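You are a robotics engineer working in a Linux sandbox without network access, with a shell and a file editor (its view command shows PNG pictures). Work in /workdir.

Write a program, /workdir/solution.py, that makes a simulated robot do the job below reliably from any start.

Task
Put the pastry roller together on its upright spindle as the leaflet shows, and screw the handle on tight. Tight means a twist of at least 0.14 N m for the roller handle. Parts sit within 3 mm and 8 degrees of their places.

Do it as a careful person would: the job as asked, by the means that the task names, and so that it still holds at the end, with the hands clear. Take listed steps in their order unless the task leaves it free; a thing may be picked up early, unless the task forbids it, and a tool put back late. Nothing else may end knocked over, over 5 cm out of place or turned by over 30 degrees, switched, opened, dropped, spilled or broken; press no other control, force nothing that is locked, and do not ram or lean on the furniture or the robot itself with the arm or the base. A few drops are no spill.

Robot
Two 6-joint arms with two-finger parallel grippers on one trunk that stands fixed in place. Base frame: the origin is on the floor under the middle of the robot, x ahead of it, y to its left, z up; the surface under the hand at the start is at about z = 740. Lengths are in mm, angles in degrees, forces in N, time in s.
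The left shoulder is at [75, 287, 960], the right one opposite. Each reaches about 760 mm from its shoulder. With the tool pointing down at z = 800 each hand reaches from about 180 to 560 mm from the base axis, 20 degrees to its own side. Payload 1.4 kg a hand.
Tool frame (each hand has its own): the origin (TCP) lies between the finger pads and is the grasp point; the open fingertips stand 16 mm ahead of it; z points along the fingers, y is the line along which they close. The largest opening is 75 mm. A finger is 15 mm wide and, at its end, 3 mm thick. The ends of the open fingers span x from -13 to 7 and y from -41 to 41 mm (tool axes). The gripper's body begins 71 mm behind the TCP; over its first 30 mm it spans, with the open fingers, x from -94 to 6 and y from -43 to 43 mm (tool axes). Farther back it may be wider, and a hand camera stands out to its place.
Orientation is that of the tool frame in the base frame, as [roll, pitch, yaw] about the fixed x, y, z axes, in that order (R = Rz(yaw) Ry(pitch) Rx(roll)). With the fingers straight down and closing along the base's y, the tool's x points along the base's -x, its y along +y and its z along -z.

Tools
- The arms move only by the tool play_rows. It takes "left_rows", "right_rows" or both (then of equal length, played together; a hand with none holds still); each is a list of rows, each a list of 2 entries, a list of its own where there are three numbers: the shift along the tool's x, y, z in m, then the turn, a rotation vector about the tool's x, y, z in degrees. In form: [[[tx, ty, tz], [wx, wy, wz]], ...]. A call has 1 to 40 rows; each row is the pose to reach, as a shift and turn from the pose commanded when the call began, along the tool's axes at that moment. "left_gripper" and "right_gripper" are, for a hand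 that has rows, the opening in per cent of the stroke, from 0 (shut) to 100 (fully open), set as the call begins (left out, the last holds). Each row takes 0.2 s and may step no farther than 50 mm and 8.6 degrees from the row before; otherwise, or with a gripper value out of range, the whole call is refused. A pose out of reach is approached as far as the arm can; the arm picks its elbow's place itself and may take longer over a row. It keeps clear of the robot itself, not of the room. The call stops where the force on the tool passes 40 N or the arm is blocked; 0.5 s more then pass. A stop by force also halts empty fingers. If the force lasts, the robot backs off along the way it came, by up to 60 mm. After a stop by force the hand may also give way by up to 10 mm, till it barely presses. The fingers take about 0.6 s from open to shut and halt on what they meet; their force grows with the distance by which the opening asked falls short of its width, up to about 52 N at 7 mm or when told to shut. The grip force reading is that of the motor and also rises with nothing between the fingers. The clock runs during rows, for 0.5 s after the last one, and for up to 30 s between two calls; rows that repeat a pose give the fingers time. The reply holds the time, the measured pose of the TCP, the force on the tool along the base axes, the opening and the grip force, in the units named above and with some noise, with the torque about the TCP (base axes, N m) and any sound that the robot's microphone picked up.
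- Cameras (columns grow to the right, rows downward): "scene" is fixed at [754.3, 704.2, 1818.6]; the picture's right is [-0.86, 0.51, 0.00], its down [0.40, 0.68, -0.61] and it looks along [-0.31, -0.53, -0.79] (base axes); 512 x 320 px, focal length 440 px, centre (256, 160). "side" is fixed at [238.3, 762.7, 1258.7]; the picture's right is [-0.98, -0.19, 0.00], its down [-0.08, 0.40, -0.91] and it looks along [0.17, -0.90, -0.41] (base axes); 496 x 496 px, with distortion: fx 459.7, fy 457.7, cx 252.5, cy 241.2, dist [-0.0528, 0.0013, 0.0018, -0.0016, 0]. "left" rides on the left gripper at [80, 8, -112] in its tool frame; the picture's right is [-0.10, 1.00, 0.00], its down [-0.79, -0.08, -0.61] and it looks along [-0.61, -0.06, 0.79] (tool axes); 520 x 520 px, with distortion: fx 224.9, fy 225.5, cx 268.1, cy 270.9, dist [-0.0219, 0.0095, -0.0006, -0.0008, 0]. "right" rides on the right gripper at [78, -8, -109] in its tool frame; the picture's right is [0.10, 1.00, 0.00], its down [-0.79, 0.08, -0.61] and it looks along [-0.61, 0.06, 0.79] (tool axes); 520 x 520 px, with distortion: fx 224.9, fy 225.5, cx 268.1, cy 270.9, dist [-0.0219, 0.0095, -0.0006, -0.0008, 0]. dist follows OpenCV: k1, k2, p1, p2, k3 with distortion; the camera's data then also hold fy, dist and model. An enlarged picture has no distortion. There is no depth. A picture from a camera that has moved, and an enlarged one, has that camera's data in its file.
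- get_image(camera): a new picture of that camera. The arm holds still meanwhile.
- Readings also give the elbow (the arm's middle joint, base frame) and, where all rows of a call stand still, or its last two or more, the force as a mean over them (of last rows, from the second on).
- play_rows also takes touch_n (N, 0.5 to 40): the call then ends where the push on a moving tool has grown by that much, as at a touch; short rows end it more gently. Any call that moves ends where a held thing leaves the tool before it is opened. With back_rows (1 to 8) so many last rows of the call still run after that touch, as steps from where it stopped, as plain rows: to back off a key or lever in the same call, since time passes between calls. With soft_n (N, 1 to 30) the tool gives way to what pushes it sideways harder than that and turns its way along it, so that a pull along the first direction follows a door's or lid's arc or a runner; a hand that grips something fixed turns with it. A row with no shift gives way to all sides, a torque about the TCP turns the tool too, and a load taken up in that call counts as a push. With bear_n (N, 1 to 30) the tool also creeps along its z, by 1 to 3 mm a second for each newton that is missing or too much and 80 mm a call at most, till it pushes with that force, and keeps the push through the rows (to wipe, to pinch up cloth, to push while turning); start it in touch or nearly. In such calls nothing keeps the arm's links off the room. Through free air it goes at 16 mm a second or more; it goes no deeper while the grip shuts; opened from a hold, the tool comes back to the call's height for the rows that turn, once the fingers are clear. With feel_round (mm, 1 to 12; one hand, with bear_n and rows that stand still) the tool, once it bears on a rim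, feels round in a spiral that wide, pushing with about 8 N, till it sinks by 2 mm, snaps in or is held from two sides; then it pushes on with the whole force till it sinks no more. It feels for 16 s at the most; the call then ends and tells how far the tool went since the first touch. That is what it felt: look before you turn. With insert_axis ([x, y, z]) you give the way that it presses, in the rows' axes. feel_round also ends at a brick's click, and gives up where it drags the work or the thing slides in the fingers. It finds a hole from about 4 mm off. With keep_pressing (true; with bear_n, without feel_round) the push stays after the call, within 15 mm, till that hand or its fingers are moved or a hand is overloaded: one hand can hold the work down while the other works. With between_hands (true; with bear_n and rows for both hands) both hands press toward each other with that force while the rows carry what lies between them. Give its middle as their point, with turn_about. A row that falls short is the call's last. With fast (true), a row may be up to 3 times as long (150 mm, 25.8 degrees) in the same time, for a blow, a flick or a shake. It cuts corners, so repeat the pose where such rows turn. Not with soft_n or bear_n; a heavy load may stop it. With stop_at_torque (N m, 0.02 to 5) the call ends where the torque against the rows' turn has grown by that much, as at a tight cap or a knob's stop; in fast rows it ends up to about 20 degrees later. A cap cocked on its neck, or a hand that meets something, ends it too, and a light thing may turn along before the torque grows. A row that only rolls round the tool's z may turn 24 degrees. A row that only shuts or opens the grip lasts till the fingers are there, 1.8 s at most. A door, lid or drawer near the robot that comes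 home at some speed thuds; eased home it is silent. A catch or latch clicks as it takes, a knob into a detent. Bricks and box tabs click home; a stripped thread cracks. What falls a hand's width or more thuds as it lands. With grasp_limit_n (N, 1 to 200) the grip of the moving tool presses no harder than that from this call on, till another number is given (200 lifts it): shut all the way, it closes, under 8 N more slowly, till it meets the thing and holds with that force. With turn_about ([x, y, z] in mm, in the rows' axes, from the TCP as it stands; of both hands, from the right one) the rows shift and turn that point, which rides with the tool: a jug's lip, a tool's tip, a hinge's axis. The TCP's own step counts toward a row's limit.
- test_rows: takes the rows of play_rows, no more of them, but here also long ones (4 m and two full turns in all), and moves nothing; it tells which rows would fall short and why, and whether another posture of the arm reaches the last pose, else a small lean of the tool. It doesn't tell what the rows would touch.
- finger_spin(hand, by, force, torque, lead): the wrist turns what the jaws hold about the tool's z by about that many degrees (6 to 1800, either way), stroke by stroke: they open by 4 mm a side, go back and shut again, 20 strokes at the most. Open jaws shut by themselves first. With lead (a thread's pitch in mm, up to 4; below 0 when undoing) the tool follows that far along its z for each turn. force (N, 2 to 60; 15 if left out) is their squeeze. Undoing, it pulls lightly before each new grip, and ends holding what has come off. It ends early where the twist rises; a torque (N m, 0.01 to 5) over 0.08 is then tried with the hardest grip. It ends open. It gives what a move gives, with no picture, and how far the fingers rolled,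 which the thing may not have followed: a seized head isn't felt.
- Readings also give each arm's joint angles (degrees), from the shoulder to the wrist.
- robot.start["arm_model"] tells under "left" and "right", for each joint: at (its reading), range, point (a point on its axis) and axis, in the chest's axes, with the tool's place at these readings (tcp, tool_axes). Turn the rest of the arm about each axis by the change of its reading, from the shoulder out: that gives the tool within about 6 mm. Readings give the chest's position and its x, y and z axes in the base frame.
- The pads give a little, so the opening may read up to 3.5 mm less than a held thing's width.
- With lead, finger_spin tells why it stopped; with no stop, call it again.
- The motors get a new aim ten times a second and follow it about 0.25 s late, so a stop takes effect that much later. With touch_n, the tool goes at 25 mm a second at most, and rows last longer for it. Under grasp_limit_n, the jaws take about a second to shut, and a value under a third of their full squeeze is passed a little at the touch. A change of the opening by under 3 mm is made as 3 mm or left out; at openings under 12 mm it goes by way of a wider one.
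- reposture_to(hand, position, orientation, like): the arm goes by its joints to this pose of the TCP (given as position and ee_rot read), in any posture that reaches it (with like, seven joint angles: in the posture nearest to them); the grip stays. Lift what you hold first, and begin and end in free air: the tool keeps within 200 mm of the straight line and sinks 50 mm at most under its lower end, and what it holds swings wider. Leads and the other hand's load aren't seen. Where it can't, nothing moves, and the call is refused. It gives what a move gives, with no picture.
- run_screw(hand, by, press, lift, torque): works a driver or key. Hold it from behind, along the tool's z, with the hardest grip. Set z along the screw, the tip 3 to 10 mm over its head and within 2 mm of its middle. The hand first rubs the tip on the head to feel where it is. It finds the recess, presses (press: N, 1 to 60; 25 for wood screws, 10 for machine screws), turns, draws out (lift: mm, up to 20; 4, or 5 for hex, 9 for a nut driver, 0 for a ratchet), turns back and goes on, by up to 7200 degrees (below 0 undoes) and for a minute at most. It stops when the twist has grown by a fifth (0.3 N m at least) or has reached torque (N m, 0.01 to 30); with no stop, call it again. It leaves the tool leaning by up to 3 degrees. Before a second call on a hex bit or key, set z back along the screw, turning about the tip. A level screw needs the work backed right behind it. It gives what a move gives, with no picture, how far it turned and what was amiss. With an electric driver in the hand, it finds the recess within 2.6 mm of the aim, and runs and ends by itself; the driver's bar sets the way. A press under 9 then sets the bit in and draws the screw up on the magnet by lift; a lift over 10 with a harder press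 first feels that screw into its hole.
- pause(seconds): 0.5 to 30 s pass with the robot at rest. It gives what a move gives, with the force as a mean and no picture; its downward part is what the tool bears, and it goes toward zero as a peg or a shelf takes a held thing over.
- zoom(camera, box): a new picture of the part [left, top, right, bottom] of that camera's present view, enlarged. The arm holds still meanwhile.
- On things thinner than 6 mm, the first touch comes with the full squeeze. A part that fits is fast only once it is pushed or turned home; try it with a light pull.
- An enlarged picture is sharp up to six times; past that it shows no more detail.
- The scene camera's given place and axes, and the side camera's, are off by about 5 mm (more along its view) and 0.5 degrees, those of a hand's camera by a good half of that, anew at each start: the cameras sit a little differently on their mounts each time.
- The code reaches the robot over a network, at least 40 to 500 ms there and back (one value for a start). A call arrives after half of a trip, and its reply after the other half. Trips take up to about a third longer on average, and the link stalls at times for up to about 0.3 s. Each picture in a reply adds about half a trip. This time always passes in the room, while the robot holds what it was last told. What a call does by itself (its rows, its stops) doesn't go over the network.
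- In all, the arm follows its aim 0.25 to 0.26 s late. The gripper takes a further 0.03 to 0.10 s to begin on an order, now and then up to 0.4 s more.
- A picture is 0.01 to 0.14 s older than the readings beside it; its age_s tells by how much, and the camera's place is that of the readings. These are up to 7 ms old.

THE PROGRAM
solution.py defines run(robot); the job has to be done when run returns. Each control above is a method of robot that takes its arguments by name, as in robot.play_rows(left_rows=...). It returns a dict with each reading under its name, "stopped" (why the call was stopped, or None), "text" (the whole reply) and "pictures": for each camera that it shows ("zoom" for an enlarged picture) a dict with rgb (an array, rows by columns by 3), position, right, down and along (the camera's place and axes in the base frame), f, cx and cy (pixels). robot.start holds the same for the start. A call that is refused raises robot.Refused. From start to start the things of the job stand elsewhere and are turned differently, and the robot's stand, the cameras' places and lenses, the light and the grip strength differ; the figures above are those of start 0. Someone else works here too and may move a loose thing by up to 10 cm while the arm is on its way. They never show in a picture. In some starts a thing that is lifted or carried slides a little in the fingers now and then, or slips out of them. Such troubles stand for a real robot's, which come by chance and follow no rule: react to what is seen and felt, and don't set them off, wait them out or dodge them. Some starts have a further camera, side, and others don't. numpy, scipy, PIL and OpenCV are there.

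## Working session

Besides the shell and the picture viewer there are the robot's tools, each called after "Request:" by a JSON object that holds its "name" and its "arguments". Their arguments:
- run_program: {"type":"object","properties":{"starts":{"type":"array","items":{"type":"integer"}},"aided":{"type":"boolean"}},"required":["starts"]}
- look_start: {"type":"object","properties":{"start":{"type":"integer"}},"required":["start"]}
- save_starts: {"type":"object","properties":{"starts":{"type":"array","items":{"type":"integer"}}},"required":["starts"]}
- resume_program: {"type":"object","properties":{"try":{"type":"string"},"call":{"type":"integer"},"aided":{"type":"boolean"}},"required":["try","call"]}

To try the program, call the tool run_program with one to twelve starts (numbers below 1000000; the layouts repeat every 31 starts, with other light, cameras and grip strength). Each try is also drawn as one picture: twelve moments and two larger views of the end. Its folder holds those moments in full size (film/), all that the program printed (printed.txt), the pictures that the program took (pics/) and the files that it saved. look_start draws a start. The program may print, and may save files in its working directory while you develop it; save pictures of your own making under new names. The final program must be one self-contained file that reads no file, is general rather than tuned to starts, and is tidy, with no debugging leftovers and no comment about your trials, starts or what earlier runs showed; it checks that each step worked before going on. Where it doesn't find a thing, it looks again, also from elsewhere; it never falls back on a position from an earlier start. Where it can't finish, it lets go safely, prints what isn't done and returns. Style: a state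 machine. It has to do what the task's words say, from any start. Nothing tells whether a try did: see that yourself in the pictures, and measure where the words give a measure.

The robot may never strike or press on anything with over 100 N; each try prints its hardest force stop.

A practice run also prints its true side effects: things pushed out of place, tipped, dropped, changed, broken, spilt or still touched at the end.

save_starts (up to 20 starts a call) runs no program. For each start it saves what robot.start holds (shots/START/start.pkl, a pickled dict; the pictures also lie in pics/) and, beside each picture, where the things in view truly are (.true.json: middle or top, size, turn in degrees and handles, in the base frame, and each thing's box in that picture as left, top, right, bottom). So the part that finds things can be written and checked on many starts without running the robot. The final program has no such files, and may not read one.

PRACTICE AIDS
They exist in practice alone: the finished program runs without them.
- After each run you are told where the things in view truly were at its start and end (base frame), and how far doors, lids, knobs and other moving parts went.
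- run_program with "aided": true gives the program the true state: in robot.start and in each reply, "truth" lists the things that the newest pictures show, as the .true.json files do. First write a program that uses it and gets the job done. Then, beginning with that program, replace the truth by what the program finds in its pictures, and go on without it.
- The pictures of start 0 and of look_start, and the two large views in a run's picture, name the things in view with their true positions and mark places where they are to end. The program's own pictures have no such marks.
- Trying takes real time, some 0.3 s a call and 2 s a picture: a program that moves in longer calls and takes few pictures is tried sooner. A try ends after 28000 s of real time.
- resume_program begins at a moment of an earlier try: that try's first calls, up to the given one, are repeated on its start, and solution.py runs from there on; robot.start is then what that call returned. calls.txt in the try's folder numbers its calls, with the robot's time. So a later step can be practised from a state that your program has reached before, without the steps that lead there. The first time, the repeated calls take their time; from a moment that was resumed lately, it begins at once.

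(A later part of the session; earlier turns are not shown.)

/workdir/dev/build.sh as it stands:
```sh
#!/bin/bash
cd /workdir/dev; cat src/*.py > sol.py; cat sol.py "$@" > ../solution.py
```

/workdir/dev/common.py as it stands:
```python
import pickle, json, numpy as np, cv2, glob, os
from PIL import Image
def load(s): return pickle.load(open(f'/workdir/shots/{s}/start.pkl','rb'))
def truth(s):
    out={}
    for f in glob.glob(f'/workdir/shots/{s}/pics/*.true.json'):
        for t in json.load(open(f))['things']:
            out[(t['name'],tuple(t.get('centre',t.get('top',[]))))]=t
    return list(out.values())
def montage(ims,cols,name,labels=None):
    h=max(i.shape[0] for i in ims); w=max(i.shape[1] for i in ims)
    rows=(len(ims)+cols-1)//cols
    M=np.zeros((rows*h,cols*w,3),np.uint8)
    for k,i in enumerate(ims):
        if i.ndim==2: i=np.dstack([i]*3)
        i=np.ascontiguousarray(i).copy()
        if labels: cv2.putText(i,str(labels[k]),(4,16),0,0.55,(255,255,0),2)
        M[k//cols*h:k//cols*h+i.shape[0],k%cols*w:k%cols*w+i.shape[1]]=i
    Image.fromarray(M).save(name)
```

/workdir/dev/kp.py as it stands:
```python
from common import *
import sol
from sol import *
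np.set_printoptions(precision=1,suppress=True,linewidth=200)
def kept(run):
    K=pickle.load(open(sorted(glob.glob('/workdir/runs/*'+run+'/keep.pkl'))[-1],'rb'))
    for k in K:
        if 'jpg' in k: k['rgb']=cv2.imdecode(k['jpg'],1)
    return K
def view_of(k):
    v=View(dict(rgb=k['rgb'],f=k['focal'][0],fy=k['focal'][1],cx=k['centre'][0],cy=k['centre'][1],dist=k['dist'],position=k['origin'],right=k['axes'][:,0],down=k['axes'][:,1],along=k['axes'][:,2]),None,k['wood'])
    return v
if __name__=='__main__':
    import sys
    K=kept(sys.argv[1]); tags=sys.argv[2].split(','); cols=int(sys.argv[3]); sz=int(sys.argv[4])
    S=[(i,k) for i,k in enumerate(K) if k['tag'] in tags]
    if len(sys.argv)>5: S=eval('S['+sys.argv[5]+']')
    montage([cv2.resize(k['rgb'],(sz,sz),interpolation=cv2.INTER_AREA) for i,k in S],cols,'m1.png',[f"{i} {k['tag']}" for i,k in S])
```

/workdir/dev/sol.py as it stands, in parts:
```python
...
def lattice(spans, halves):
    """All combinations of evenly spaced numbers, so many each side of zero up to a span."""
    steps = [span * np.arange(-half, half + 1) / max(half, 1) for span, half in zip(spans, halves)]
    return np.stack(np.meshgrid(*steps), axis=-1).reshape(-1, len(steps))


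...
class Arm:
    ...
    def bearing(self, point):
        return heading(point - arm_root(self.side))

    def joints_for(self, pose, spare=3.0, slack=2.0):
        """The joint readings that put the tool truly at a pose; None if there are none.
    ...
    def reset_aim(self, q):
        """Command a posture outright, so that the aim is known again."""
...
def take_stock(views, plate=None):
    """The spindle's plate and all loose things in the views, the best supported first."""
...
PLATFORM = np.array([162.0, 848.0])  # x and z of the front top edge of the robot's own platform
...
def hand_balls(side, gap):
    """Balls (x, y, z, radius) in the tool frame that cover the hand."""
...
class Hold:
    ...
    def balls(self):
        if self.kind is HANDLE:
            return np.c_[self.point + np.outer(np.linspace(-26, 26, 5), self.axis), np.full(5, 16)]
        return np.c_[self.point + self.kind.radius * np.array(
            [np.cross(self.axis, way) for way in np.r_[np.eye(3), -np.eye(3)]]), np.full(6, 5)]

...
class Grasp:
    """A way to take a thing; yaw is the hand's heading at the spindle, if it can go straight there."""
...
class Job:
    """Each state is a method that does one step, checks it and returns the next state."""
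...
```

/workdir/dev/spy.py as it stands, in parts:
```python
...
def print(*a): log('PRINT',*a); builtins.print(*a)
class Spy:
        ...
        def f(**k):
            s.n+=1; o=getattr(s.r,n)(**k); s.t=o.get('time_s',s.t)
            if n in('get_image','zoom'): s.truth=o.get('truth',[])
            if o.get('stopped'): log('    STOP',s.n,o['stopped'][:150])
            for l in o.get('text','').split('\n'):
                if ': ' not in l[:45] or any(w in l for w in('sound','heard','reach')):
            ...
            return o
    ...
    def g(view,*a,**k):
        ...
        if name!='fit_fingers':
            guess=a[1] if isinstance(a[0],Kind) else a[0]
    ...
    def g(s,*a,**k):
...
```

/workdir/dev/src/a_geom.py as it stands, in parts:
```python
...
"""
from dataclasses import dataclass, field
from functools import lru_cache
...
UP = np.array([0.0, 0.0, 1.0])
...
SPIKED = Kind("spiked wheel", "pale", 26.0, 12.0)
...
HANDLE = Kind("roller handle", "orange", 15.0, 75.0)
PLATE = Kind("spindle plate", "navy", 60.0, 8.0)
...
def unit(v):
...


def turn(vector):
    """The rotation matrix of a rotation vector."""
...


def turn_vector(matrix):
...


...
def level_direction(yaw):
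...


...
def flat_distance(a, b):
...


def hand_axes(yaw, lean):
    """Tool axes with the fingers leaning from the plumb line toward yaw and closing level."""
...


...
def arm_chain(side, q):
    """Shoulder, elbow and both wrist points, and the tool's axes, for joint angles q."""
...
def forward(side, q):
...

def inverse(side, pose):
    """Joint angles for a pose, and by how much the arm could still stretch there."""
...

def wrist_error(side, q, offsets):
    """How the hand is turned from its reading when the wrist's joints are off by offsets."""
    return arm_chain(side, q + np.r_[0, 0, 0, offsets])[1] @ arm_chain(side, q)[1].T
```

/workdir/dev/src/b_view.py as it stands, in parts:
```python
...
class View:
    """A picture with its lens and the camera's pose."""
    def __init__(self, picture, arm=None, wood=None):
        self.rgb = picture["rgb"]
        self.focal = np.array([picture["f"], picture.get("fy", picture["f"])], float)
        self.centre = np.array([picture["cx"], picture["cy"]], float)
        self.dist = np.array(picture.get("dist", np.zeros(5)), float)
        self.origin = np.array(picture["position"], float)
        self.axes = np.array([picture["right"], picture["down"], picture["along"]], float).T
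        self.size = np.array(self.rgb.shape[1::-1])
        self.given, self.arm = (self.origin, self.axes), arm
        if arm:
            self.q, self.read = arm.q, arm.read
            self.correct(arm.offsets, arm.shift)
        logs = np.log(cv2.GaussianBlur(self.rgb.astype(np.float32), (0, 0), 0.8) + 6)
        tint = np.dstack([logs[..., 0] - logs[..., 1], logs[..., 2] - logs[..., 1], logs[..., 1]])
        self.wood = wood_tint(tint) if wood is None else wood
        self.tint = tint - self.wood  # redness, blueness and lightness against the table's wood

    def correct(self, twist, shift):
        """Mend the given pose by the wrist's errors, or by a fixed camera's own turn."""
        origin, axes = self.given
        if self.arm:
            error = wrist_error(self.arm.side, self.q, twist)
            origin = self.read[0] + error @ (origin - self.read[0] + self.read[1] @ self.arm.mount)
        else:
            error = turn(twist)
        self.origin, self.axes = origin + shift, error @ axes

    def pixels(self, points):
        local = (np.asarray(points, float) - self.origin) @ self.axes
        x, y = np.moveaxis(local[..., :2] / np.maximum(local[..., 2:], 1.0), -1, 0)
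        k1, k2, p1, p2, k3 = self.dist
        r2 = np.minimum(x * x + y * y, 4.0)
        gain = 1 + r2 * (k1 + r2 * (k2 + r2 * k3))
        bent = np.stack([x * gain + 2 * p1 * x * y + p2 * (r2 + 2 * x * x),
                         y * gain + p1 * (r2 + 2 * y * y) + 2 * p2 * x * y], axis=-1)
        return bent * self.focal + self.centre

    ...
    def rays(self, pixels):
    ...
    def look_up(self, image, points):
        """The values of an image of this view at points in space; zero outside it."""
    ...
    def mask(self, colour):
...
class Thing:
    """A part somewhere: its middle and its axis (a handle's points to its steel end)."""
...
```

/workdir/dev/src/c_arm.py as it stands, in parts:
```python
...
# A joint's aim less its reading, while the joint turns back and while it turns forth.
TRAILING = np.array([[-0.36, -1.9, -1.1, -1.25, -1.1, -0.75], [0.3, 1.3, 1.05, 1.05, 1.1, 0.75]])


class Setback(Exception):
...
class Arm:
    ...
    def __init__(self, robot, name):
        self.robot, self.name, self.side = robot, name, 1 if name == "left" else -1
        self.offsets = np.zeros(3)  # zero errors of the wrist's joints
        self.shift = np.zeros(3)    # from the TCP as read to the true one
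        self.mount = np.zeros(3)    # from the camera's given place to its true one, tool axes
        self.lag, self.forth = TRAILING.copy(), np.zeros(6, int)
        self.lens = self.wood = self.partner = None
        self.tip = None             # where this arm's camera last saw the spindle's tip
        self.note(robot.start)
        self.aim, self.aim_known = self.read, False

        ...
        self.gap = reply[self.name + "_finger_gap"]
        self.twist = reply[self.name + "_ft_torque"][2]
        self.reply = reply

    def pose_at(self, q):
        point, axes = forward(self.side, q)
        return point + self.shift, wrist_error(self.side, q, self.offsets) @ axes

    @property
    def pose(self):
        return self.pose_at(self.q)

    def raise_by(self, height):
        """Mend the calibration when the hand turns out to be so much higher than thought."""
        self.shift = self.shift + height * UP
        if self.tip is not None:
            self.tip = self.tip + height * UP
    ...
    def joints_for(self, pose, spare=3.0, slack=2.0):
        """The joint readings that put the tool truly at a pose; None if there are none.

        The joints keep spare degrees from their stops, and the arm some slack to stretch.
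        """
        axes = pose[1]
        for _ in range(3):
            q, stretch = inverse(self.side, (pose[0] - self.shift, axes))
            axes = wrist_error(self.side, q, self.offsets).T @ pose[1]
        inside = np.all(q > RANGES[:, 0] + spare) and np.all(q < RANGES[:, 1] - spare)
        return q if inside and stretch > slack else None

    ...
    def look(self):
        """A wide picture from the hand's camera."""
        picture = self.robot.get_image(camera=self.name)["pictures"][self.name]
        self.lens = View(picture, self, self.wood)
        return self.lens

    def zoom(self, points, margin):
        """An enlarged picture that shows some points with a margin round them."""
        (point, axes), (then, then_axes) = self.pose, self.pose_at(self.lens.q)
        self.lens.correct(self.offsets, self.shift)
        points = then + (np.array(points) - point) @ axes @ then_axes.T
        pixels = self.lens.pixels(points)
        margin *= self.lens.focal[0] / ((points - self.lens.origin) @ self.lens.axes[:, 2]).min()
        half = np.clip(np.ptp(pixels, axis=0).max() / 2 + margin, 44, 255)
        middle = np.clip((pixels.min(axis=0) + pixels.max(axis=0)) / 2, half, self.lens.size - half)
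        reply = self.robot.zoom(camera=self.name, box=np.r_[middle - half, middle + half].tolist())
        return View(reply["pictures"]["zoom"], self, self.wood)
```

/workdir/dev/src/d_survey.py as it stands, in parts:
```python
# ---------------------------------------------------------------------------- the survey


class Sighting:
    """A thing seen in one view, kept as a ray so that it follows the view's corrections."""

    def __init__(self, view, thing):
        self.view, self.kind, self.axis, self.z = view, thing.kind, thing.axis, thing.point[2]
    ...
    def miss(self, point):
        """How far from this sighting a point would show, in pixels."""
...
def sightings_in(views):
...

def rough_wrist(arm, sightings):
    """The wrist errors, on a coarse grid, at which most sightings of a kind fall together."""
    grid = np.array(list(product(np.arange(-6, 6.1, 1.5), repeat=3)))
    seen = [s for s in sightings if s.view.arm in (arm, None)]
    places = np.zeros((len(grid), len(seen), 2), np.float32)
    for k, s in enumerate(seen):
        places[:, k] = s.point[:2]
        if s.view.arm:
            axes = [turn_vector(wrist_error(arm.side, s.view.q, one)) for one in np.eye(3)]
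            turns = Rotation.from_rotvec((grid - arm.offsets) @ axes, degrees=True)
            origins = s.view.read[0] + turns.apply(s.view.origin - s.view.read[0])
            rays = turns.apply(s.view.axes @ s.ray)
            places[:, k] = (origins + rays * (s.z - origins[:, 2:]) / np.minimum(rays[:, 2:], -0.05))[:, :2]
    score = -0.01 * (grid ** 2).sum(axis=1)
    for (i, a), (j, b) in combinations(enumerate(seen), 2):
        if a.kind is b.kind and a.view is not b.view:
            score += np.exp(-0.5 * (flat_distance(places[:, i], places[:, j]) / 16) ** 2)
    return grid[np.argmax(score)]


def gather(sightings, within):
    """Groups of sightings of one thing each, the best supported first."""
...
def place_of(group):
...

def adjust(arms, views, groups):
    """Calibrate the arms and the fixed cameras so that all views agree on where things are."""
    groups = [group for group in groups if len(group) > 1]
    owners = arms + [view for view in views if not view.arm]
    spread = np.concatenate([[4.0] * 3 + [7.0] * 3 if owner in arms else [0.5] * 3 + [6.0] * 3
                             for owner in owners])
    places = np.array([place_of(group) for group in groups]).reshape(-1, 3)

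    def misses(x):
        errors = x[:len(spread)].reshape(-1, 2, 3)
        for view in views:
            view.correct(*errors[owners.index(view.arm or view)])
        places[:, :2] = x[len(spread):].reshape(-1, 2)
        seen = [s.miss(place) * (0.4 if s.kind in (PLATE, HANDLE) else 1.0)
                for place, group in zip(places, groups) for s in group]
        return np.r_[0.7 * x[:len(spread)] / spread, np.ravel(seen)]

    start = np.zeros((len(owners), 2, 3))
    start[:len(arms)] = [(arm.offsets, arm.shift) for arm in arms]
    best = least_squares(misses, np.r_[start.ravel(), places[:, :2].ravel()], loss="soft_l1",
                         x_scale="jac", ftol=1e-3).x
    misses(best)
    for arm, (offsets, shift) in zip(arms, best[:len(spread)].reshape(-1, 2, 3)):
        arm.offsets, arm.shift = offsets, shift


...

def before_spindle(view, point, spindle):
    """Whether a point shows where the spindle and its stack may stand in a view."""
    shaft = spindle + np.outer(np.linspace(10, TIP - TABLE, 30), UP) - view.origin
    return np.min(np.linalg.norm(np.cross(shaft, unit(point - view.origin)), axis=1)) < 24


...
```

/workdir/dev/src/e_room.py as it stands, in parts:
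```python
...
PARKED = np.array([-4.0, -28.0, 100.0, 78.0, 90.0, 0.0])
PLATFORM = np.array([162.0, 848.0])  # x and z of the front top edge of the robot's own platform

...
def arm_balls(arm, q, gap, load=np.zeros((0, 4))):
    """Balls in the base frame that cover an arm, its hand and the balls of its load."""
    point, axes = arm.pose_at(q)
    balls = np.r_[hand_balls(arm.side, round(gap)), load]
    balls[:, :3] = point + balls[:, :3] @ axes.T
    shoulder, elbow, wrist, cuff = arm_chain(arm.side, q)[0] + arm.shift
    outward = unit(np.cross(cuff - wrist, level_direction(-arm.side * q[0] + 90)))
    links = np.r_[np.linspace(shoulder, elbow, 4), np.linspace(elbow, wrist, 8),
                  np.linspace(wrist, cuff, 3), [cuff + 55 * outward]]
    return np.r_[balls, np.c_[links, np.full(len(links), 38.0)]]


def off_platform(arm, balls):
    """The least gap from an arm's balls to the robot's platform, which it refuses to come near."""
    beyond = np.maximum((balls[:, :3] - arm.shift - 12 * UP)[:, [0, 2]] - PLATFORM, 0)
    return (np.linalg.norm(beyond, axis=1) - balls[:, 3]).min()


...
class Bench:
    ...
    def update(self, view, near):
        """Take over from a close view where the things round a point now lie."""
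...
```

```bash
cd /workdir/dev; rm -rf src_v4; cp -r src src_v4; python - <<'E'
def sub(p,*pairs):
    s=open(p).read()
    for a,b in pairs:
        assert s.count(a)==1,(p,a,s.count(a))
        s=s.replace(a,b)
    open(p,'w').write(s)
open('ed.py','w').write('''def sub(p,*pairs):
    s=open(p).read()
    for a,b in pairs:
        if isinstance(a,tuple):
            assert s.count(a[0])==1,(p,a,s.count(a[0])); i=s.index(a[0]); j=s.index(a[1],i+1) if a[1] else len(s); s=s[:i]+b+s[j:]
        else:
            assert s.count(a)==1,(p,a,s.count(a)); s=s.replace(a,b)
    open(p,'w').write(s)
''')
E
python - <<'E'
from ed import sub
sub('src/a_geom.py',
 (('def wrist_error',None),''),
 ('from dataclasses import','from copy import copy\nfrom dataclasses import'))
sub('src/b_view.py',
 ('''        self.given, self.arm = (self.origin, self.axes), arm
        if arm:
            self.q, self.read = arm.q, arm.read
            self.correct(arm.offsets, arm.shift)
''','''        self.given, self.arm = (self.origin, self.axes), arm
        if arm:
            point, axes = arm.read
            self.given = (self.origin - point) @ axes, axes.T @ self.axes
            self.ride(arm.q)
'''),
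 (('    def correct(self','    def pixels'),'''    def ride(self, q):
        """Put a hand's camera where its arm truly holds it at joint readings q."""
        point, axes = self.arm.pose_at(q)
        self.q, self.axes = q, axes @ self.given[1]
        self.origin = point + axes @ (self.given[0] + self.arm.mount)

    def set_errors(self, errors):
        """Mend a fixed camera's given pose by a turn and a shift."""
        self.origin, self.axes = self.given[0] + errors[3:], turn(errors[:3]) @ self.given[1]

'''))
sub('src/c_arm.py',
 ('''1.1, 0.75]])
''','''1.1, 0.75]])
MIDWAY = np.array([5.0, 45.0, 80.0, 55.0, 90.0, 5.0])  # a posture in the middle of the arm's reach
'''),
 ('''        self.offsets = np.zeros(3)  # zero errors of the wrist's joints
        self.shift = np.zeros(3)    # from the TCP as read to the true one
''','''        self.offsets = np.zeros(6)  # zero errors of the joints
        self.shift = np.zeros(3)    # from the arm's given place to its true one
'''),
 (('    def pose_at','    @property'),'''    def set_errors(self, errors):
        """Calibrate by the six joints' zero errors and the TCP's error in the middle of its reach."""
        self.offsets = errors[:6]
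        self.shift = errors[6:] + forward(self.side, MIDWAY)[0] - forward(self.side, MIDWAY + errors[:6])[0]

    def pose_at(self, q):
        point, axes = forward(self.side, q + self.offsets)
        return point + self.shift, axes

'''),
 (('        axes = pose[1]\n        for _ in range(3)','        inside ='),'''        q, stretch = inverse(self.side, (pose[0] - self.shift, pose[1]))
        q = q - self.offsets
'''),
 (('        picture = self.robot.get_image(camera=self.name)','    def zoom'),'''        view = View(self.robot.get_image(camera=self.name)["pictures"][self.name], self, self.wood)
        self.lens = copy(view)
        return view

'''),
 (('        (point, axes), (then, then_axes)','        pixels = self.lens.pixels'),'''        self.lens.ride(self.q)
'''),
 ('((points - self.lens.origin)','((np.array(points) - self.lens.origin)'))
sub('src/d_survey.py',
 (('def rough_wrist','    score = -0.01'),'''def rough_errors(arm, sightings):
    """The wrist errors, on a coarse grid, at which most sightings of a kind fall together."""
    seen = [s for s in sightings if s.view.arm in (arm, None)]

    def sight_lines(errors):
        arm.set_errors(errors)
        remount({s.view for s in seen})
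        return np.reshape([(s.view.origin - s.z * UP, s.view.axes @ s.ray) for s in seen], (-1, 2, 3))

    grid = np.pad(lattice([7.5, 6, 6], [5, 4, 4]), ((0, 0), (3, 3)))
    lines = sight_lines(np.zeros(9))
    lines = lines + np.tensordot(grid, [sight_lines(one) - lines for one in np.eye(9)], 1)
    places = lines[:, :, 0] - lines[:, :, 1] * lines[:, :, 0, 2:] / np.minimum(lines[:, :, 1, 2:], -0.05)
'''),
 ('''def rough_errors''','''def remount(views):
    """Let the views from the hands follow a change of their arms' calibration."""
    for view in views:
        if view.arm:
            view.ride(view.q)


def rough_errors'''),
 (('def adjust','def before_spindle'),'''def adjust(errors, views, groups):
    """Refine the errors of arms and fixed cameras so that all views agree on where things are."""
    groups = [group for group in groups if len(group) > 1]
    spreads = [ARM_SPREAD if isinstance(owner, Arm) else CAMERA_SPREAD for owner in errors]
    places = np.array([place_of(group) for group in groups]).reshape(-1, 3)

    def misses(x):
        *parts, flat = np.split(x, np.cumsum([len(spread) for spread in spreads]))
        for owner, part in zip(errors, parts):
            errors[owner] = part
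            owner.set_errors(part)
        remount(views)
        places[:, :2] = flat.reshape(-1, 2)
        seen = [s.miss(place) * (0.4 if s.kind in (PLATE, HANDLE) else 1.0)
                for place, group in zip(places, groups) for s in group]
        return np.r_[0.7 * np.concatenate(parts) / np.concatenate(spreads), np.ravel(seen)]

    start = np.concatenate([*errors.values(), places[:, :2].ravel()])
    misses(least_squares(misses, start, loss="soft_l1", x_scale="jac", ftol=1e-4).x)


def calibrate(arms, views):
    sightings = sightings_in(views)
    errors = {arm: rough_errors(arm, sightings) for arm in arms}
    for arm in arms:
        arm.set_errors(errors[arm])
    remount(views)
    errors.update({view: np.zeros(6) for view in views if not view.arm})
    for within in (35.0, 15.0):
        adjust(errors, views, gather(sightings_in(views), within))


'''),
 ('''the survey

''','''the survey

# How large errors are likely to be: an arm's joints and its TCP; a fixed camera's axes and place.
ARM_SPREAD = (0.5, 0.6, 0.6, 3.0, 2.5, 2.5, 2.5, 2.5, 2.5)
CAMERA_SPREAD = (0.5, 0.5, 0.5, 6.0, 6.0, 6.0)

'''))
sub('src/e_room.py',('arm_chain(arm.side, q)[0] + arm.shift','arm_chain(arm.side, q + arm.offsets)[0] + arm.shift'))
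E
./build.sh spy.py; cat > t36.py <<'E'
from kp import *
import sys,time
D=pickle.load(open('obs.pkl','rb'))
MT={'5':([-0.7,1.4,1.9],[-2.4,1.8,0.8]),'11':([0.2,-0.1,2.9],[4.9,-0.1,-2.2]),'19':([-2.1,-0.3,3.8],[1.3,3.3,-1.6]),'29':([2.1,-2.5,4.4],[0.8,0.5,5.]),'17':([-1.1,1.7,-1.2],[-1.3,-0.5,-2.3]),'0':([3.2,3.3,-0.9],[6.2,3.8,-8.5])}
class R: Refused=KeyError
def raw(k,arms,wood=None):
    a=k['name'] and arms[k['name']=='right']; g=k['given']
    if a:
        a.read=k['read']; a.q=inverse(a.side,a.read)[0]
        if np.linalg.norm(g[0])<300: g=(a.read[0]+a.read[1]@g[0],a.read[1]@g[1])
    return View(dict(rgb=k['rgb'],f=k['focal'][0],fy=k['focal'][1],cx=k['centre'][0],cy=k['centre'][1],dist=k['dist'],position=g[0],right=g[1][:,0],down=g[1][:,1],along=g[1][:,2]),a or None,wood)
def setup(run):
    s=run.split('start')[1]; K=kept(run); rob=R(); rob.start=load(0); j=Job(rob)
    for a,m in zip(j.arms,MT.get(s,np.zeros((2,3)))): a.mount=np.array(m)
    views=[raw(k,j.arms) for k in K if k['tag']=='calibrate' and k['focal'][0]<600 and (k['name'] is None or k['focal'][0]<300)]
    calibrate(j.arms,views); return j,K,views
if __name__=='__main__':
  for run in ['027_start5','027_start11','027_start19','027_start29','026_start17','026_start0']:
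    t=time.time(); j,K,views=setup(run)
    for a in j.arms:
        E={}
        for o in D[run,a.name]:
            p,ax=a.pose_at(o['q']); org=p+ax@(o['cam'][0]+a.mount); ax=ax@o['cam'][1]; d=o['dist'] or np.linalg.norm(o['P']-org)
            if o['dist'] or (o['tag']=='approach' and d<200): E.setdefault(o['tag'],[]).append((org+ax@o['ray']*d-o['P'])@turn([0,0,-a.side*o['q'][0]]))
        print(run[4:],a.name,a.offsets,*[f"{t} {np.median(e,axis=0)}±{np.std(e,axis=0)}" for t,e in E.items() if t!='inspect'])
E
python t36.py
```

```text
start5 left [ 0.5  0.3 -0.5  4.6  1.6  4.1] approach [ 2.5 -3.9  1.5]±[2.1 1.4 2.2] take [ 3.8 -1.5 -0.4]±[1.9 0.6 1.4] align [5.  0.3 4. ]±[0.9 0.3 0.8]
start5 right [-0.3  0.1 -1.   1.2 -1.9  0.4] approach [2.1 3.1 2.3]±[2.  1.  1.9] take [ 4.9  1.5 -0.4]±[2.1 0.6 1.3] align [ 3.4 -0.6  1.6]±[1.7 0.4 0.4]
start11 left [ 0.2  1.6 -0.5  5.3 -0.2 -1.2] approach [ 1.7 -2.1  1.1]±[1.7 1.3 1.3] take [ 2.8 -2.1 -2.1]±[1.4 0.6 2. ] align [ 9.5 -0.8  0.7]±[1.4 0.4 0.6]
start11 right [-0.2  0.8 -0.3  2.   0.7  1.7] approach [2.6 0.6 0.1]±[2.  1.9 1.9] take [ 4.2 -0.2 -1.3]±[2.1 1.3 1.6] align [ 8.  -3.4 -0. ]±[1.1 0.3 0.6]
start19 left [-0.1  0.7  0.5  0.6  0.5  1.4] approach [ 0.1 -4.3  8.5]±[0. 0. 0.]
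start19 right [-0.4  0.4  1.2  0.5 -1.4 -1.9] approach [ 1.  -1.3  1.6]±[1.6 1.  1.7] take [ 1.1 -0.5  1.1]±[0.9 0.3 1.3] align [ 7.4 -2.8  1.6]±[1.  0.3 0.4]
start29 left [-0.1  0.7  0.6 -1.7  0.9 -1. ] approach [2.  1.5 3.3]±[1.5 2.  1.7] take [1.7 0.8 4. ]±[1.4 1.6 1.6] align [6.2 2.9 4.1]±[1.1 0.4 0.5]
start29 right [ 0.1  0.7  0.4  0.4  1.4 -3.4] approach [0.7 2.5 1.1]±[1.9 2.3 2.1] take [ 1.1  0.9 -1.2]±[1.1 0.8 1.6] align [ 6.6 -2.1  1. ]±[0.7 0.1 0.4]
start17 left [-0.1  1.4  1.2  3.1  0.5 -0.6]
start17 right [-0.3  0.7  0.4 -3.4 -1.5  2.1]
start0 left [-0.7  0.9  0.3 -1.2 -1.5  1.4]
start0 right [-0.2  0.1  0.6  0.  -0.9  2. ]
```

```bash
cd /workdir/dev; cat > t37.py <<'E'
from t36 import *
def sets(run):
    j,K,views=setup(run); yield j,K[0],views,K[:15]
    for a in j.arms: a.wood=np.median([v.wood for v in views if v.arm is a],axis=0)
    cur=[];ks=[]
    for k in K:
        if k['tag']=='survey':
            cur.append(raw(k,j.arms,k['name'] and j.arms[k['name']=='right'].wood)); ks.append(k)
            if k['name'] is None: yield j,k,cur,ks; cur=[];ks=[]
def bare_in(v,t):
    pts=t.point+0.75*min(t.kind.radius,18)*np.array([level_direction(y) for y in range(0,360,30)])
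    return v.look_up(v.mask('wood'),pts).mean()
if __name__=='__main__':
  for run in ['027_start5','027_start11','027_start19','027_start29','026_start17','026_start0','020_start2']:
    plate=None
    for j,k,views,ks in sets(run):
        T=[(t['name'],np.array(t['centre'],float)) for k in ks for t in k['truth']]
        plate,things=take_stock(views,plate); S=sightings_in(views); real=[];ph=[]
        for t in things:
            n=sum(s.kind is t.kind and flat_distance(s.point,t.point)<18 for s in S); b=sum(bare_in(v,t)>0.8 for v in views)
            ok=any(nm==t.kind.name and flat_distance(p,t.point)<15 for nm,p in T)
            (real if ok else ph).append(f"{t.kind.name[:2]}{n}/{b}"+('' if ok else str(t.point[:2].round())))
        print(run[4:],len(real),*real[-5:],'| PHANTOM',*ph)
E
python t37.py
```

```text
start5 11 ro8/0 sp7/0 sp7/0 sh6/0 cr7/0 | PHANTOM
start11 11 sp9/0 cr8/0 lo8/0 sp7/0 ro6/0 | PHANTOM
start19 11 cr7/0 sh7/0 en8/0 lo6/0 sp5/0 | PHANTOM en2/3[315.  55.]
start19 8 en8/0 sh7/0 lo7/0 sh6/0 sp4/0 | PHANTOM en1/4[321.  58.]
start29 11 sp7/0 ro7/0 lo7/0 en5/0 cr1/0 | PHANTOM
start29 3 ro6/0 cr3/0 en1/0 | PHANTOM ro1/0[331. 325.]
start29 3 en5/0 cr5/0 ro4/0 | PHANTOM cr1/2[448. 369.]
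start29 3 ro4/0 cr2/0 en1/0 | PHANTOM ro1/0[332. 324.]
start29 3 ro7/0 cr6/0 en2/0 | PHANTOM ro1/0[333. 325.] cr1/2[443. 365.]
start29 3 ro6/0 cr5/0 en4/0 | PHANTOM
start29 3 cr3/0 ro3/0 en1/0 | PHANTOM ro1/0[331. 324.]
start17 11 lo8/0 cr8/0 sp7/0 ro7/0 sp7/0 | PHANTOM cr1/0[244. 291.] cr1/0[ 679. -364.]
start0 11 sh9/0 sp8/0 cr8/0 ro7/0 en4/0 | PHANTOM
start2 11 sp7/0 sh7/0 lo6/0 ro6/0 cr7/0 | PHANTOM cr1/1[463. 257.]
```

```bash
cd /workdir/dev; cat > t38.py <<'E'
from t36 import *
j,K,views=setup('027_start29'); A=[];b=[]
for i,v in [(i,raw(K[i],j.arms)) for i in (57,72,96,109)]+list(enumerate(views)):
    if not v.arm: continue
    g=cv2.GaussianBlur(v.rgb.astype('f4'),(0,0),1); w=(g[...,0]-g[...,2]>22); P=[]
    for c in range(10,510,10):
        r=np.argmax(w[:,c])
        if r>8 and g[:r-3,c].max()<110: P.append((c,r))
    if len(P)<5: continue
    R_=v.rays(P); sl=np.median(R_[:,0]/R_[:,2]); print(i,v.origin,round(sl,3),len(P),'x at 848:',round(v.origin[0]+sl*(848-v.origin[2]),1),'at 820:',round(v.origin[0]+sl*(820-v.origin[2]),1))
E
python t38.py
```

```text
57 [127.2 243.3 925.3] -0.603 50 x at 848: 173.8 at 820: 190.7
72 [123.1 201.7 926.8] -0.642 50 x at 848: 173.6 at 820: 191.6
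96 [132.7 230.7 923.5] -0.522 50 x at 848: 172.1 at 820: 186.7
109 [120.5 196.8 920.1] -0.736 50 x at 848: 173.6 at 820: 194.2
1 [ 216.6  177.  1125.8] 0.195 16 x at 848: 162.3 at 820: 156.9
3 [ 357.2   91.  1096.1] -0.179 6 x at 848: 401.5 at 820: 406.5
5 [ 173.1  271.4 1001.8] 0.055 25 x at 848: 164.6 at 820: 163.1
6 [ 221.  -182.1 1127.7] 0.211 15 x at 848: 161.9 at 820: 156.0
8 [ 360.2 -100.4 1091.9] -0.17 6 x at 848: 401.6 at 820: 406.4
10 [ 184.  -277.9 1000.7] 0.139 18 x at 848: 162.8 at 820: 158.9
```

```bash
cd /workdir/dev; python - <<'E'
from ed import sub
sub('src/e_room.py',('[162.0, 848.0]','[162.0, 865.0]'),('(balls[:, :3] - arm.shift - 12 * UP)[:, [0, 2]]','balls[:, [0, 2]]'))
E
cat > q5.py <<'E'

import pickle,time
def run(robot):
    j=Job(robot); out=[]; rng=np.random.default_rng(1); t0=time.time()
    for a in j.arms: a.reset_aim(PARKED)
    a=j.arms[1]
    while len(out)<500 and time.time()-t0<480:
        th=Thing(SPIKED,np.array([rng.uniform(170,340),rng.uniform(-330,220),746]),UP)
        g=Grasp(a,th,hand_axes(a.bearing(th.point)+rng.uniform(-110,110),rng.uniform(-25,53)),75.); P=g.pose(rng.choice([0,30,60]))
        q=a.joints_for(P)
        if q is None: continue
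        d=off_platform(a,arm_balls(a,q,75))
        if not -12<d<30: continue
        point,axes=a.aim
        rows=[[((p-point)@axes/1000).tolist(),turn_vector(axes.T@r).tolist()] for p,r in [(P[0]+[70,0,150],P[1]),(P[0]+[50,0,20],P[1]),P]]
        t=time.time(); r=robot.test_rows(right_rows=rows); out.append((q,d,r['text'],time.time()-t))
    print(len(out),{k:str(v)[:60] for k,v in r.items()})
    pickle.dump(out,open('out.pkl','wb'))
E
./build.sh q5.py
```

```text
(no output)
```

Request:
{"name": "run_program", "arguments": {"starts": [29], "aided": true}}

```text
start 29: the program ran to its end; ended at 40 s after 504 calls; force stops 0; side effects: none; picture: runs/028_start29/film.png
truly, at the start (base frame, mm): crimping wheel middle [224.0, 65.0, 746.0], turned -57.0 degrees; long spacer middle [371.0, -205.0, 749.0], turned 168.0 degrees; spiked wheel middle [301.0, 148.0, 746.0], turned 167.0 degrees; short spacer middle [530.0, -212.0, 745.0], turned -12.0 degrees; spiked wheel middle [458.0, 238.0, 746.0], turned -24.0 degrees; short spacer middle [505.0, 89.0, 745.0], turned 171.0 degrees; spiked wheel middle [274.0, -38.0, 746.0], turned 129.0 degrees; long spacer middle [354.0, -109.0, 749.0], turned -151.0 degrees; crimping wheel middle [196.0, 203.0, 746.0], turned 69.0 degrees; end collar middle [177.0, -168.0, 744.0], turned 162.0 degrees; roller handle middle [295.0, -207.0, 754.0], turned 118.0 degrees; roller spindle middle [375.0, -2.0, 853.0], turned -90.0 degrees; long card divider middle [335.0, 329.0, 766.0], turned 0.0 degrees; short card divider middle [335.0, 365.0, 766.0], turned 0.0 degrees; short card divider middle [335.0, 401.0, 766.0], turned 0.0 degrees; divider stand middle [335.0, 383.0, 750.0], turned -90.0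 degrees
truly, at the end (base frame, mm): crimping wheel middle [224.0, 65.0, 746.0], turned -57.0 degrees; long spacer middle [371.0, -205.0, 749.0], turned 168.0 degrees; spiked wheel middle [301.0, 148.0, 746.0], turned 167.0 degrees; short spacer middle [530.0, -212.0, 745.0], turned -12.0 degrees; spiked wheel middle [458.0, 238.0, 746.0], turned -24.0 degrees; short spacer middle [505.0, 89.0, 745.0], turned 171.0 degrees; spiked wheel middle [274.0, -38.0, 746.0], turned 129.0 degrees; long spacer middle [354.0, -109.0, 749.0], turned -151.0 degrees; crimping wheel middle [196.0, 203.0, 746.0], turned 69.0 degrees; end collar middle [177.0, -168.0, 744.0], turned 162.0 degrees; roller handle middle [295.0, -207.0, 754.0], turned 118.0 degrees; long card divider middle [335.0, 329.0, 766.0], turned 0.0 degrees; short card divider middle [335.0, 365.0, 766.0], turned 0.0 degrees; short card divider middle [335.0, 401.0, 766.0], turned 0.0 degrees; short card divider middle [335.0, 437.0, 766.0], turned 0.0 degrees; divider stand middle [335.0, 383.0, 750.0], turned -90.0 degrees
500 {'stopped': 'None', 'text': 'right hand would fall short: row 2, 3 (row 2: the arm would ', 'right hand would fall short': "row 2, 3 (row 2: the arm would meet the robot's body; short ", 'truth': "[{'name': 'crimping wheel', 'centre': [224.0, 65.0, 746.0], ", 'pictures': '{}'}
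```

```bash
cd /workdir/dev; cat > t39.py <<'E'
from t36 import *
import re,collections
O=pickle.load(open('../runs/028_start29/out.pkl','rb')); rob=R(); rob.start=load(0); a=Job(rob).arms[1]
print(collections.Counter(re.sub(r'[-\d.]+','#',o[2])[:75] for o in O).most_common(8), np.median([o[3] for o in O if 'every' in o[2]]),np.median([o[3] for o in O if 'every' not in o[2]]))
H=len(hand_balls(-1,75)); rows={}
for q,d,t,_ in O:
    B=arm_balls(a,q,75); dd=np.linalg.norm(np.maximum(B[:,[0,2]]-PLATFORM,0),axis=1)-B[:,3]; i=np.argmin(dd); r=B[i,3]
    part={6:'cam',8:'stalk',16:'body',34:'motor',38:'link',4:'finger',0:'finger'}[int(r)]+('-top' if B[i,0]<162 else '-front' if 830<B[i,2]<865 else '-low' if B[i,2]<865 else '-edge')
    m=re.search(r'short by ([\d.]+)',t); rows.setdefault(part,[]).append((d,'every' in t,m and float(m[1])))
for p,r in sorted(rows.items()):
    ok=sorted(d for d,o,_ in r if o); no=sorted(d for d,o,_ in r if not o); print(p,len(r),'lowest ok',np.array(ok[:5]),'highest fail',np.array(no[-6:]))
E
python t39.py
```

```text
[('every row is in reach', 207), ("right hand would fall short: row # (row #: the arm would meet the robot's b", 196), ("right hand would fall short: row #, # (row #: the arm would meet the robot'", 32), ('right hand would fall short: row #, # (row #: joint # at its end (# is at t', 31), ('right hand would fall short: row #, #, # (row #: joint # at its end (# is a', 16), ('right hand would fall short: row # (row #: joint # at its end (# is at the ', 13), ('right hand would fall short: row #, #, # (row #: the arm would meet the oth', 2), ("right hand would fall short: row #, # (row #: the arm can't take that pose ", 2)] 0.12728643417358398 0.16286253929138184
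body-edge 3 lowest ok [] highest fail [-11.6  -9.9  -7.2]
body-front 9 lowest ok [] highest fail [-10.   -8.7  -7.2  -6.8  -6.5  -5.6]
body-low 7 lowest ok [] highest fail [-10.8 -10.5 -10.1  -8.8  -6.3  11.2]
body-top 9 lowest ok [] highest fail [-9.4 -9.  -8.7 -8.7 -6.3 -4.7]
cam-edge 30 lowest ok [0.9 2.2 3.8 5.5 8.9] highest fail [28.3]
cam-front 24 lowest ok [-5.9 -2.9 -2.2 -2.   5.2] highest fail [-3.2 -2.  -0.8  9.2 13.7 15.4]
cam-low 21 lowest ok [-0.7  1.6  3.   4.   8.3] highest fail [-5.3 -4.2 -3.6 -3.  25.6]
cam-top 72 lowest ok [-3.5 -1.6 -1.  -0.9  1. ] highest fail [-5.8 -4.  -0.4 11.5 25.9 28.7]
finger-edge 36 lowest ok [-3.8 -3.  -0.8  1.1  1.6] highest fail [15.3 17.2 23.4 24.6 26.2 29.2]
finger-front 74 lowest ok [-4.  -3.8 -3.  -2.8 -2.5] highest fail [11.9 13.2 23.  23.4 23.9 28.7]
finger-low 49 lowest ok [-2.4 -1.3 -0.9 -0.8 -0.3] highest fail [ 5.9  6.4  8.7 13.4 18.5 26.3]
finger-top 113 lowest ok [-4. -4. -4. -4. -4.] highest fail [-4.  -4.  -2.9  0.   0.   4.8]
link-edge 1 lowest ok [10.2] highest fail []
motor-edge 1 lowest ok [] highest fail [-11.1]
stalk-low 3 lowest ok [] highest fail [-7.7 -7.2 -7.2]
stalk-top 48 lowest ok [] highest fail [-8.  -8.  -8.  -8.  -7.7 -6.8]
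```

```bash
cd /workdir/dev; cat >> t39.py <<'E'
print()
for q,d,t,_ in sorted(O,key=lambda o:-o[1]):
    if d>0 and 'every' not in t and 'at its end' not in t[:60]:
        p,ax=forward(-1,q); print(round(d),p,q.round(),t[29:125])
E
python t39.py | sed -n '19,60p'
```

```text
29 [238.8  50.6 786.6] [  52.   46.   89.   59.   50. -112.] row 1, 2 (row 1: joint 4 at its end (1 is at the shoulder); short by 37.0 mm and 16.0 degrees; a
29 [221.  138.  786.1] [65. 62. 54. 64. 89. 47.] row 1, 2 (row 1: joint 4 at its end (1 is at the shoulder); short by 73.0 mm and 6.0 degrees; an
29 [ 228.  -128.   816.7] [ 45.  33. 108.  59.  89.   2.] row 1 (row 1: joint 4 at its end (1 is at the shoulder); short by 48.0 mm and 14.0 degrees; anot
28 [323.3 141.2 817.5] [ 63.  62.  46.  68. 115.  82.] row 1, 2 (row 1: joint 4 at its end (1 is at the shoulder); short by 88.0 mm and 4.0 degrees; an
26 [216.7  99.7 786.7] [62. 66. 51. 74. 82. 35.] row 1, 2 (row 1: joint 4 at its end (1 is at the shoulder); short by 104.0 mm and 13.0 degrees; 
26 [224.2  21.6 816.6] [58. 43. 85. 59. 86. 26.] row 1 (row 1: joint 4 at its end (1 is at the shoulder); short by 48.0 mm and 7.0 degrees; anoth
26 [234.5 145.8 786. ] [65. 66. 46. 67. 90. 40.] row 1, 2 (row 1: joint 4 at its end (1 is at the shoulder); short by 82.0 mm and 7.0 degrees; an
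26 [326.5 201.2 757.3] [ 65.  66.  55.  35. 109.  37.] row 1, 2 (row 1: the arm can't take that pose from this posture; short by 38.0 mm and 2.0 degree
25 [257.9 105.  817.1] [  65.   47.   75.   62.   79. -109.] row 1, 2 (row 1: joint 4 at its end (1 is at the shoulder); short by 54.0 mm and 22.0 degrees; a
24 [219.8  61.8 817.2] [  58.   43.   85.   66.   58. -115.] row 1, 2 (row 1: joint 4 at its end (1 is at the shoulder); short by 61.0 mm and 27.0 degrees; a
23 [237.4  18.8 786.7] [61. 64. 59. 79. 90.  0.] row 1, 2 (row 1: joint 4 at its end (1 is at the shoulder); short by 113.0 mm and 24.0 degrees; 
23 [256.2 158.8 787. ] [ 60.  52.  75.  40.  56. -68.] row 1 (row 1: joint 4 at its end (1 is at the shoulder); short by 11.0 mm and 3.0 degrees; anoth
23 [289.1  69.9 786.3] [ 65.  52.  74.  55.  93. -60.] row 1 (row 1: joint 4 at its end (1 is at the shoulder); short by 26.0 mm and 8.0 degrees; anoth
19 [226.4 -10.4 756.7] [58. 59. 76. 66. 88.  5.] row 1, 2 (row 1: joint 4 at its end (1 is at the shoulder); short by 56.0 mm and 11.0 degrees; a
17 [224.   18.6 817.4] [  56.   32.  102.   54.   62. -107.] row 1 (row 1: joint 4 at its end (1 is at the shoulder); short by 26.0 mm and 12.0 degrees; anot
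15 [298.3 133.4 757.5] [ 64.  67.  52.  67. 112. 104.] row 1, 2 (row 1: joint 4 at its end (1 is at the shoulder); short by 63.0 mm and 5.0 degrees; an
15 [260.7  78.2 817. ] [ 64.  41.  85.  53.  79. -86.] row 1 (row 1: joint 4 at its end (1 is at the shoulder); short by 22.0 mm and 9.0 degrees; anoth
14 [299.6 160.  757.4] [ 63.  63.  60.  44. 101.  37.] row 1, 2 (row 1: the arm can't take that pose from this posture; short by 33.0 mm and 2.0 degree
13 [248.4 215.7 757.4] [70. 60. 68. 25. 90. -0.] row 1 (row 1: the arm can't take that pose from this posture; short by 3.0 mm and 0.0 degrees; a
13 [288.2  97.9 816.7] [ 69.  51.  72.  59. 101. -83.] row 1 (row 1: joint 4 at its end (1 is at the shoulder); short by 39.0 mm and 14.0 degrees; anot
12 [200.7 121.2 786.2] [65. 49. 79. 51. 88. 82.] row 1 (row 1: joint 4 at its end (1 is at the shoulder); short by 12.0 mm and 1.0 degrees; anoth
11 [249.1  80.8 817.5] [ 67.  46.  77.  67. 112. 115.] row 1, 2 (row 1: joint 4 at its end (1 is at the shoulder); short by 70.0 mm and 7.0 degrees; an
11 [296.3 166.1 756.8] [ 74.  72.  47.  61. 109. -90.] row 1, 2 (row 1: joint 4 at its end (1 is at the shoulder); short by 36.0 mm and 11.0 degrees; a
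10 [216.5 -31.5 816.5] [  45.   25.  117.   47.   48. -105.] row 1 (row 1: joint 4 at its end (1 is at the shoulder); short by 8.0 mm and 5.0 degrees; anothe
9 [323.  152.4 817. ] [ 67.  67.  40.  72. 127.  87.] row 1, 2 (row 1: joint 4 at its end (1 is at the shoulder); short by 77.0 mm and 3.0 degrees; an
9 [267.6 122.4 816.6] [ 67.  54.  63.  61.  85. -67.] row 1, 2 (row 1: joint 4 at its end (1 is at the shoulder); short by 61.0 mm and 18.0 degrees; a
9 [261.5  32.5 756.7] [ 68.  63.  68.  66. 102. -37.] row 1, 2 (row 1: joint 4 at its end (1 is at the shoulder); short by 39.0 mm and 11.0 degrees; a
7 [207.6 156.3 786.2] [68. 56. 67. 58. 92. 93.] row 1 (row 1: joint 4 at its end (1 is at the shoulder); short by 48.0 mm and 4.0 degrees; anoth
6 [193.4 120.7 816.8] [64. 69. 39. 84. 79. 42.] row 1, 2, 3 (row 1: joint 4 at its end (1 is at the shoulder); short by 167.0 mm and 20.0 degree
6 [234.7 128.6 756.1] [ 69.  69.  48.  65.  90. -15.] row 1, 2 (row 1: joint 4 at its end (1 is at the shoulder); short by 51.0 mm and 9.0 degrees; an
5 [193.   75.  816.3] [65. 45. 81. 57. 87. 46.] row 1 (row 1: joint 4 at its end (1 is at the shoulder); short by 46.0 mm and 5.0 degrees; anoth
5 [207.1 172.2 787.3] [  68.   72.   36.   83.   61. -112.] row 1, 2, 3 (row 1: joint 4 at its end (1 is at the shoulder); short by 405.0 mm and 142.0 degre
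4 [190.3 142.5 816.7] [64. 51. 72. 58. 77. 84.] row 1, 2 (row 1: joint 4 at its end (1 is at the shoulder); short by 96.0 mm and 10.0 degrees; a
4 [231.   40.  756.8] [ 68.  65.  61.  71.  96. -17.] row 1, 2 (row 1: joint 4 at its end (1 is at the shoulder); short by 61.0 mm and 15.0 degrees; a
2 [175.5  33.  816.7] [59. 36. 99. 51. 79. 61.] row 1 (row 1: joint 4 at its end (1 is at the shoulder); short by 8.0 mm and 1.0 degrees; anothe
2 [255.1 -44.2 786.7] [ 63.  39. 102.  48.  99. -44.] row 3 (row 3: the arm would meet the robot's body; short by 3.0 mm and 0.0 degrees; no clear pos
2 [224.5 130.6 757.4] [  64.   60.   66.   62.   62. -108.] row 1, 2, 3 (row 1: joint 4 at its end (1 is at the shoulder); short by 40.0 mm and 14.0 degrees
1 [ 268.9 -125.4  756.7] [ 55.  30. 128.  27. 102. -67.] row 3 (row 3: the arm would meet the robot's body; short by 3.0 mm and 0.0 degrees; no clear pos
0 [248.7 -85.2 756.8] [ 52.  26. 129.  21.  84. -55.] row 3 (row 3: the arm would meet the robot's body; short by 3.0 mm and 0.0 degrees; no clear pos
0 [235.5 145.4 787.5] [ 65.  57.  63.  62.  66. -95.] row 1, 2 (row 1: joint 4 at its end (1 is at the shoulder); short by 47.0 mm and 16.0 degrees; a
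```

```bash
cd /workdir; grep -h -i -o -E '.{0,80}(touch|push on).{0,200}' runs/*/printed.txt runs/*/log.txt | sed -E 's/[0-9.]+/#/g' | sort | uniq -c | sort -rn | head -5; cd dev; python - <<'E'
import pickle,numpy as np
np.set_printoptions(precision=1,suppress=True,linewidth=200)
from sol import *
for r in ('0','5','11','17','19','29'):
    M=pickle.load(open(f'/workdir/runs/027_start{r}/moves.pkl','rb')); S={}
    for m in M: S.setdefault(m['state'],[]).append(np.linalg.norm(m['F']))
    print(r,{k:round(max(v)) for k,v in S.items()})
E
```

```text
      1  touch [-# -#  #] [-# -#  #]
      1  touch [-#  # -#] [-#  #  #]
      1  touch [-#  #  # ] [-#   #  #]
      1  touch [# # #] [-# -#  #]
      1  touch [# # #] [-#  # #]
0 {'calibrate': 10, 'approach': 7, 'take': 9, 'recover': 10, 'survey': 11, 'align': 11, 'enter': 11, 'retry': 9, 'lay_aside': 10, 'choose': 4}
5 {'calibrate': 10, 'approach': 11, 'take': 13, 'align': 11, 'enter': 11, 'thread': 10, 'choose': 4, 'retry': 4, 'engage': 11, 'regrip': 7, 'screw': 8, 'finish': 7}
11 {'calibrate': 10, 'choose': 4, 'approach': 11, 'take': 11, 'align': 12, 'enter': 10, 'thread': 11, 'recover': 12, 'lay_aside': 11, 'engage': 8, 'regrip': 7, 'screw': 7, 'finish': 5}
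17 {'calibrate': 10, 'approach': 10, 'take': 10, 'align': 9, 'recover': 10, 'lay_aside': 14, 'choose': 6, 'enter': 7, 'retry': 7, 'thread': 6, 'survey': 9, 'revisit': 4, 'give_up': 5}
19 {'calibrate': 11, 'choose': 4, 'approach': 8, 'take': 10, 'align': 7, 'enter': 6, 'thread': 6, 'recover': 3, 'survey': 9, 'retry': 4}
29 {'calibrate': 10, 'approach': 16, 'take': 10, 'align': 8, 'enter': 8, 'thread': 6, 'choose': 4, 'recover': 10, 'survey': 11, 'give_up': 3}
```

```bash
cd /workdir/dev; cat > t40.py <<'E'
from kp import *
import sys
def toward(o,seen,prior,g):
    return o+(seen-o)*(g+(1-g)*flat_distance(prior,o)/flat_distance(seen,o))
S=[]
for run in sys.argv[1:]:
    K=kept(run); seq=[]; last=None
    for i,k in enumerate(K):
        if k['tag']=='align' and 'fits' in k and k['kind']!='roller handle':
            P=[f for f in k['fits'] if f[0]=='fit_part']; T=[f for f in k['fits'] if f[0]=='fit_tip']
            sp=[np.array(t['centre'],float) for t in k['truth'] if t['name']=='roller spindle']
            if last!='align': hp=(P[0][1][1]-k['pose'][0])@k['pose'][1]
            if T and sp and T[-1][2][2]>0.5 and P[0][2][2]>0.5:
                c=min([np.array(t['centre'],float) for t in k['truth'] if t['name']==k['kind']],key=lambda p:np.linalg.norm(p-P[0][2][0]))
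                seq.append((k['name'],k['origin'],k['pose'][0]+k['pose'][1]@hp,P[0][2][0],T[-1][2][0],c,sp[0],k['kind']))
        last=k['tag']
    S.append(seq)
for g1 in (1,0.6,0.3,0):
    out=[]
    for g2 in (1,0.6,0.4,0.2):
        E=[];kk=[]
        for seq in S:
            A={}; spm=np.mean([s[6] for s in seq],0)
            for n,o,rp,rf,tf,c,sp,kind in seq:
                t=toward(o,tf,A[n],g2) if n in A else tf; A[n]=t; r=toward(o,rf,rp,g1); E.append(((r-t)-(c-spm))@unit((t-o)*[1,1,0])); kk.append(kind[:2])
        E=np.array(E); out.append(f'{E.mean():.1f}±{E.std():.2f} max {abs(E).max():.1f}')
        if g2==0.4: extra=[f'{k} {E[np.array(kk)==k].mean():.1f}±{E[np.array(kk)==k].std():.1f}' for k in sorted(set(kk))]
    print(g1,*out,'|',*extra,sep='  ')
E
python t40.py 027_start5 027_start11 027_start19 027_start29
```

```text
1  0.3±2.36 max 8.9  0.2±2.31 max 8.6  0.1±2.31 max 8.3  -0.1±2.34 max 7.9  |  cr -0.7±1.7  en 1.4±0.0  lo -0.6±1.8  sh 1.3±1.4  sp 0.0±3.1
0.6  0.2±1.73 max 4.7  0.1±1.65 max 4.4  -0.0±1.67 max 4.1  -0.2±1.74 max 4.7  |  cr -0.5±1.7  en 0.9±0.4  lo -0.2±1.2  sh 0.9±1.2  sp -0.4±2.0
0.3  0.1±1.44 max 3.4  0.0±1.35 max 3.3  -0.1±1.37 max 3.5  -0.3±1.50 max 4.3  |  cr -0.3±1.8  en 0.4±0.7  lo 0.1±0.8  sh 0.7±1.2  sp -0.7±1.3
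0  0.0±1.42 max 3.7  -0.1±1.33 max 3.7  -0.2±1.36 max 3.7  -0.4±1.52 max 4.0  |  cr -0.1±1.9  en -0.0±1.0  lo 0.3±0.7  sh 0.4±1.2  sp -1.0±1.0
```

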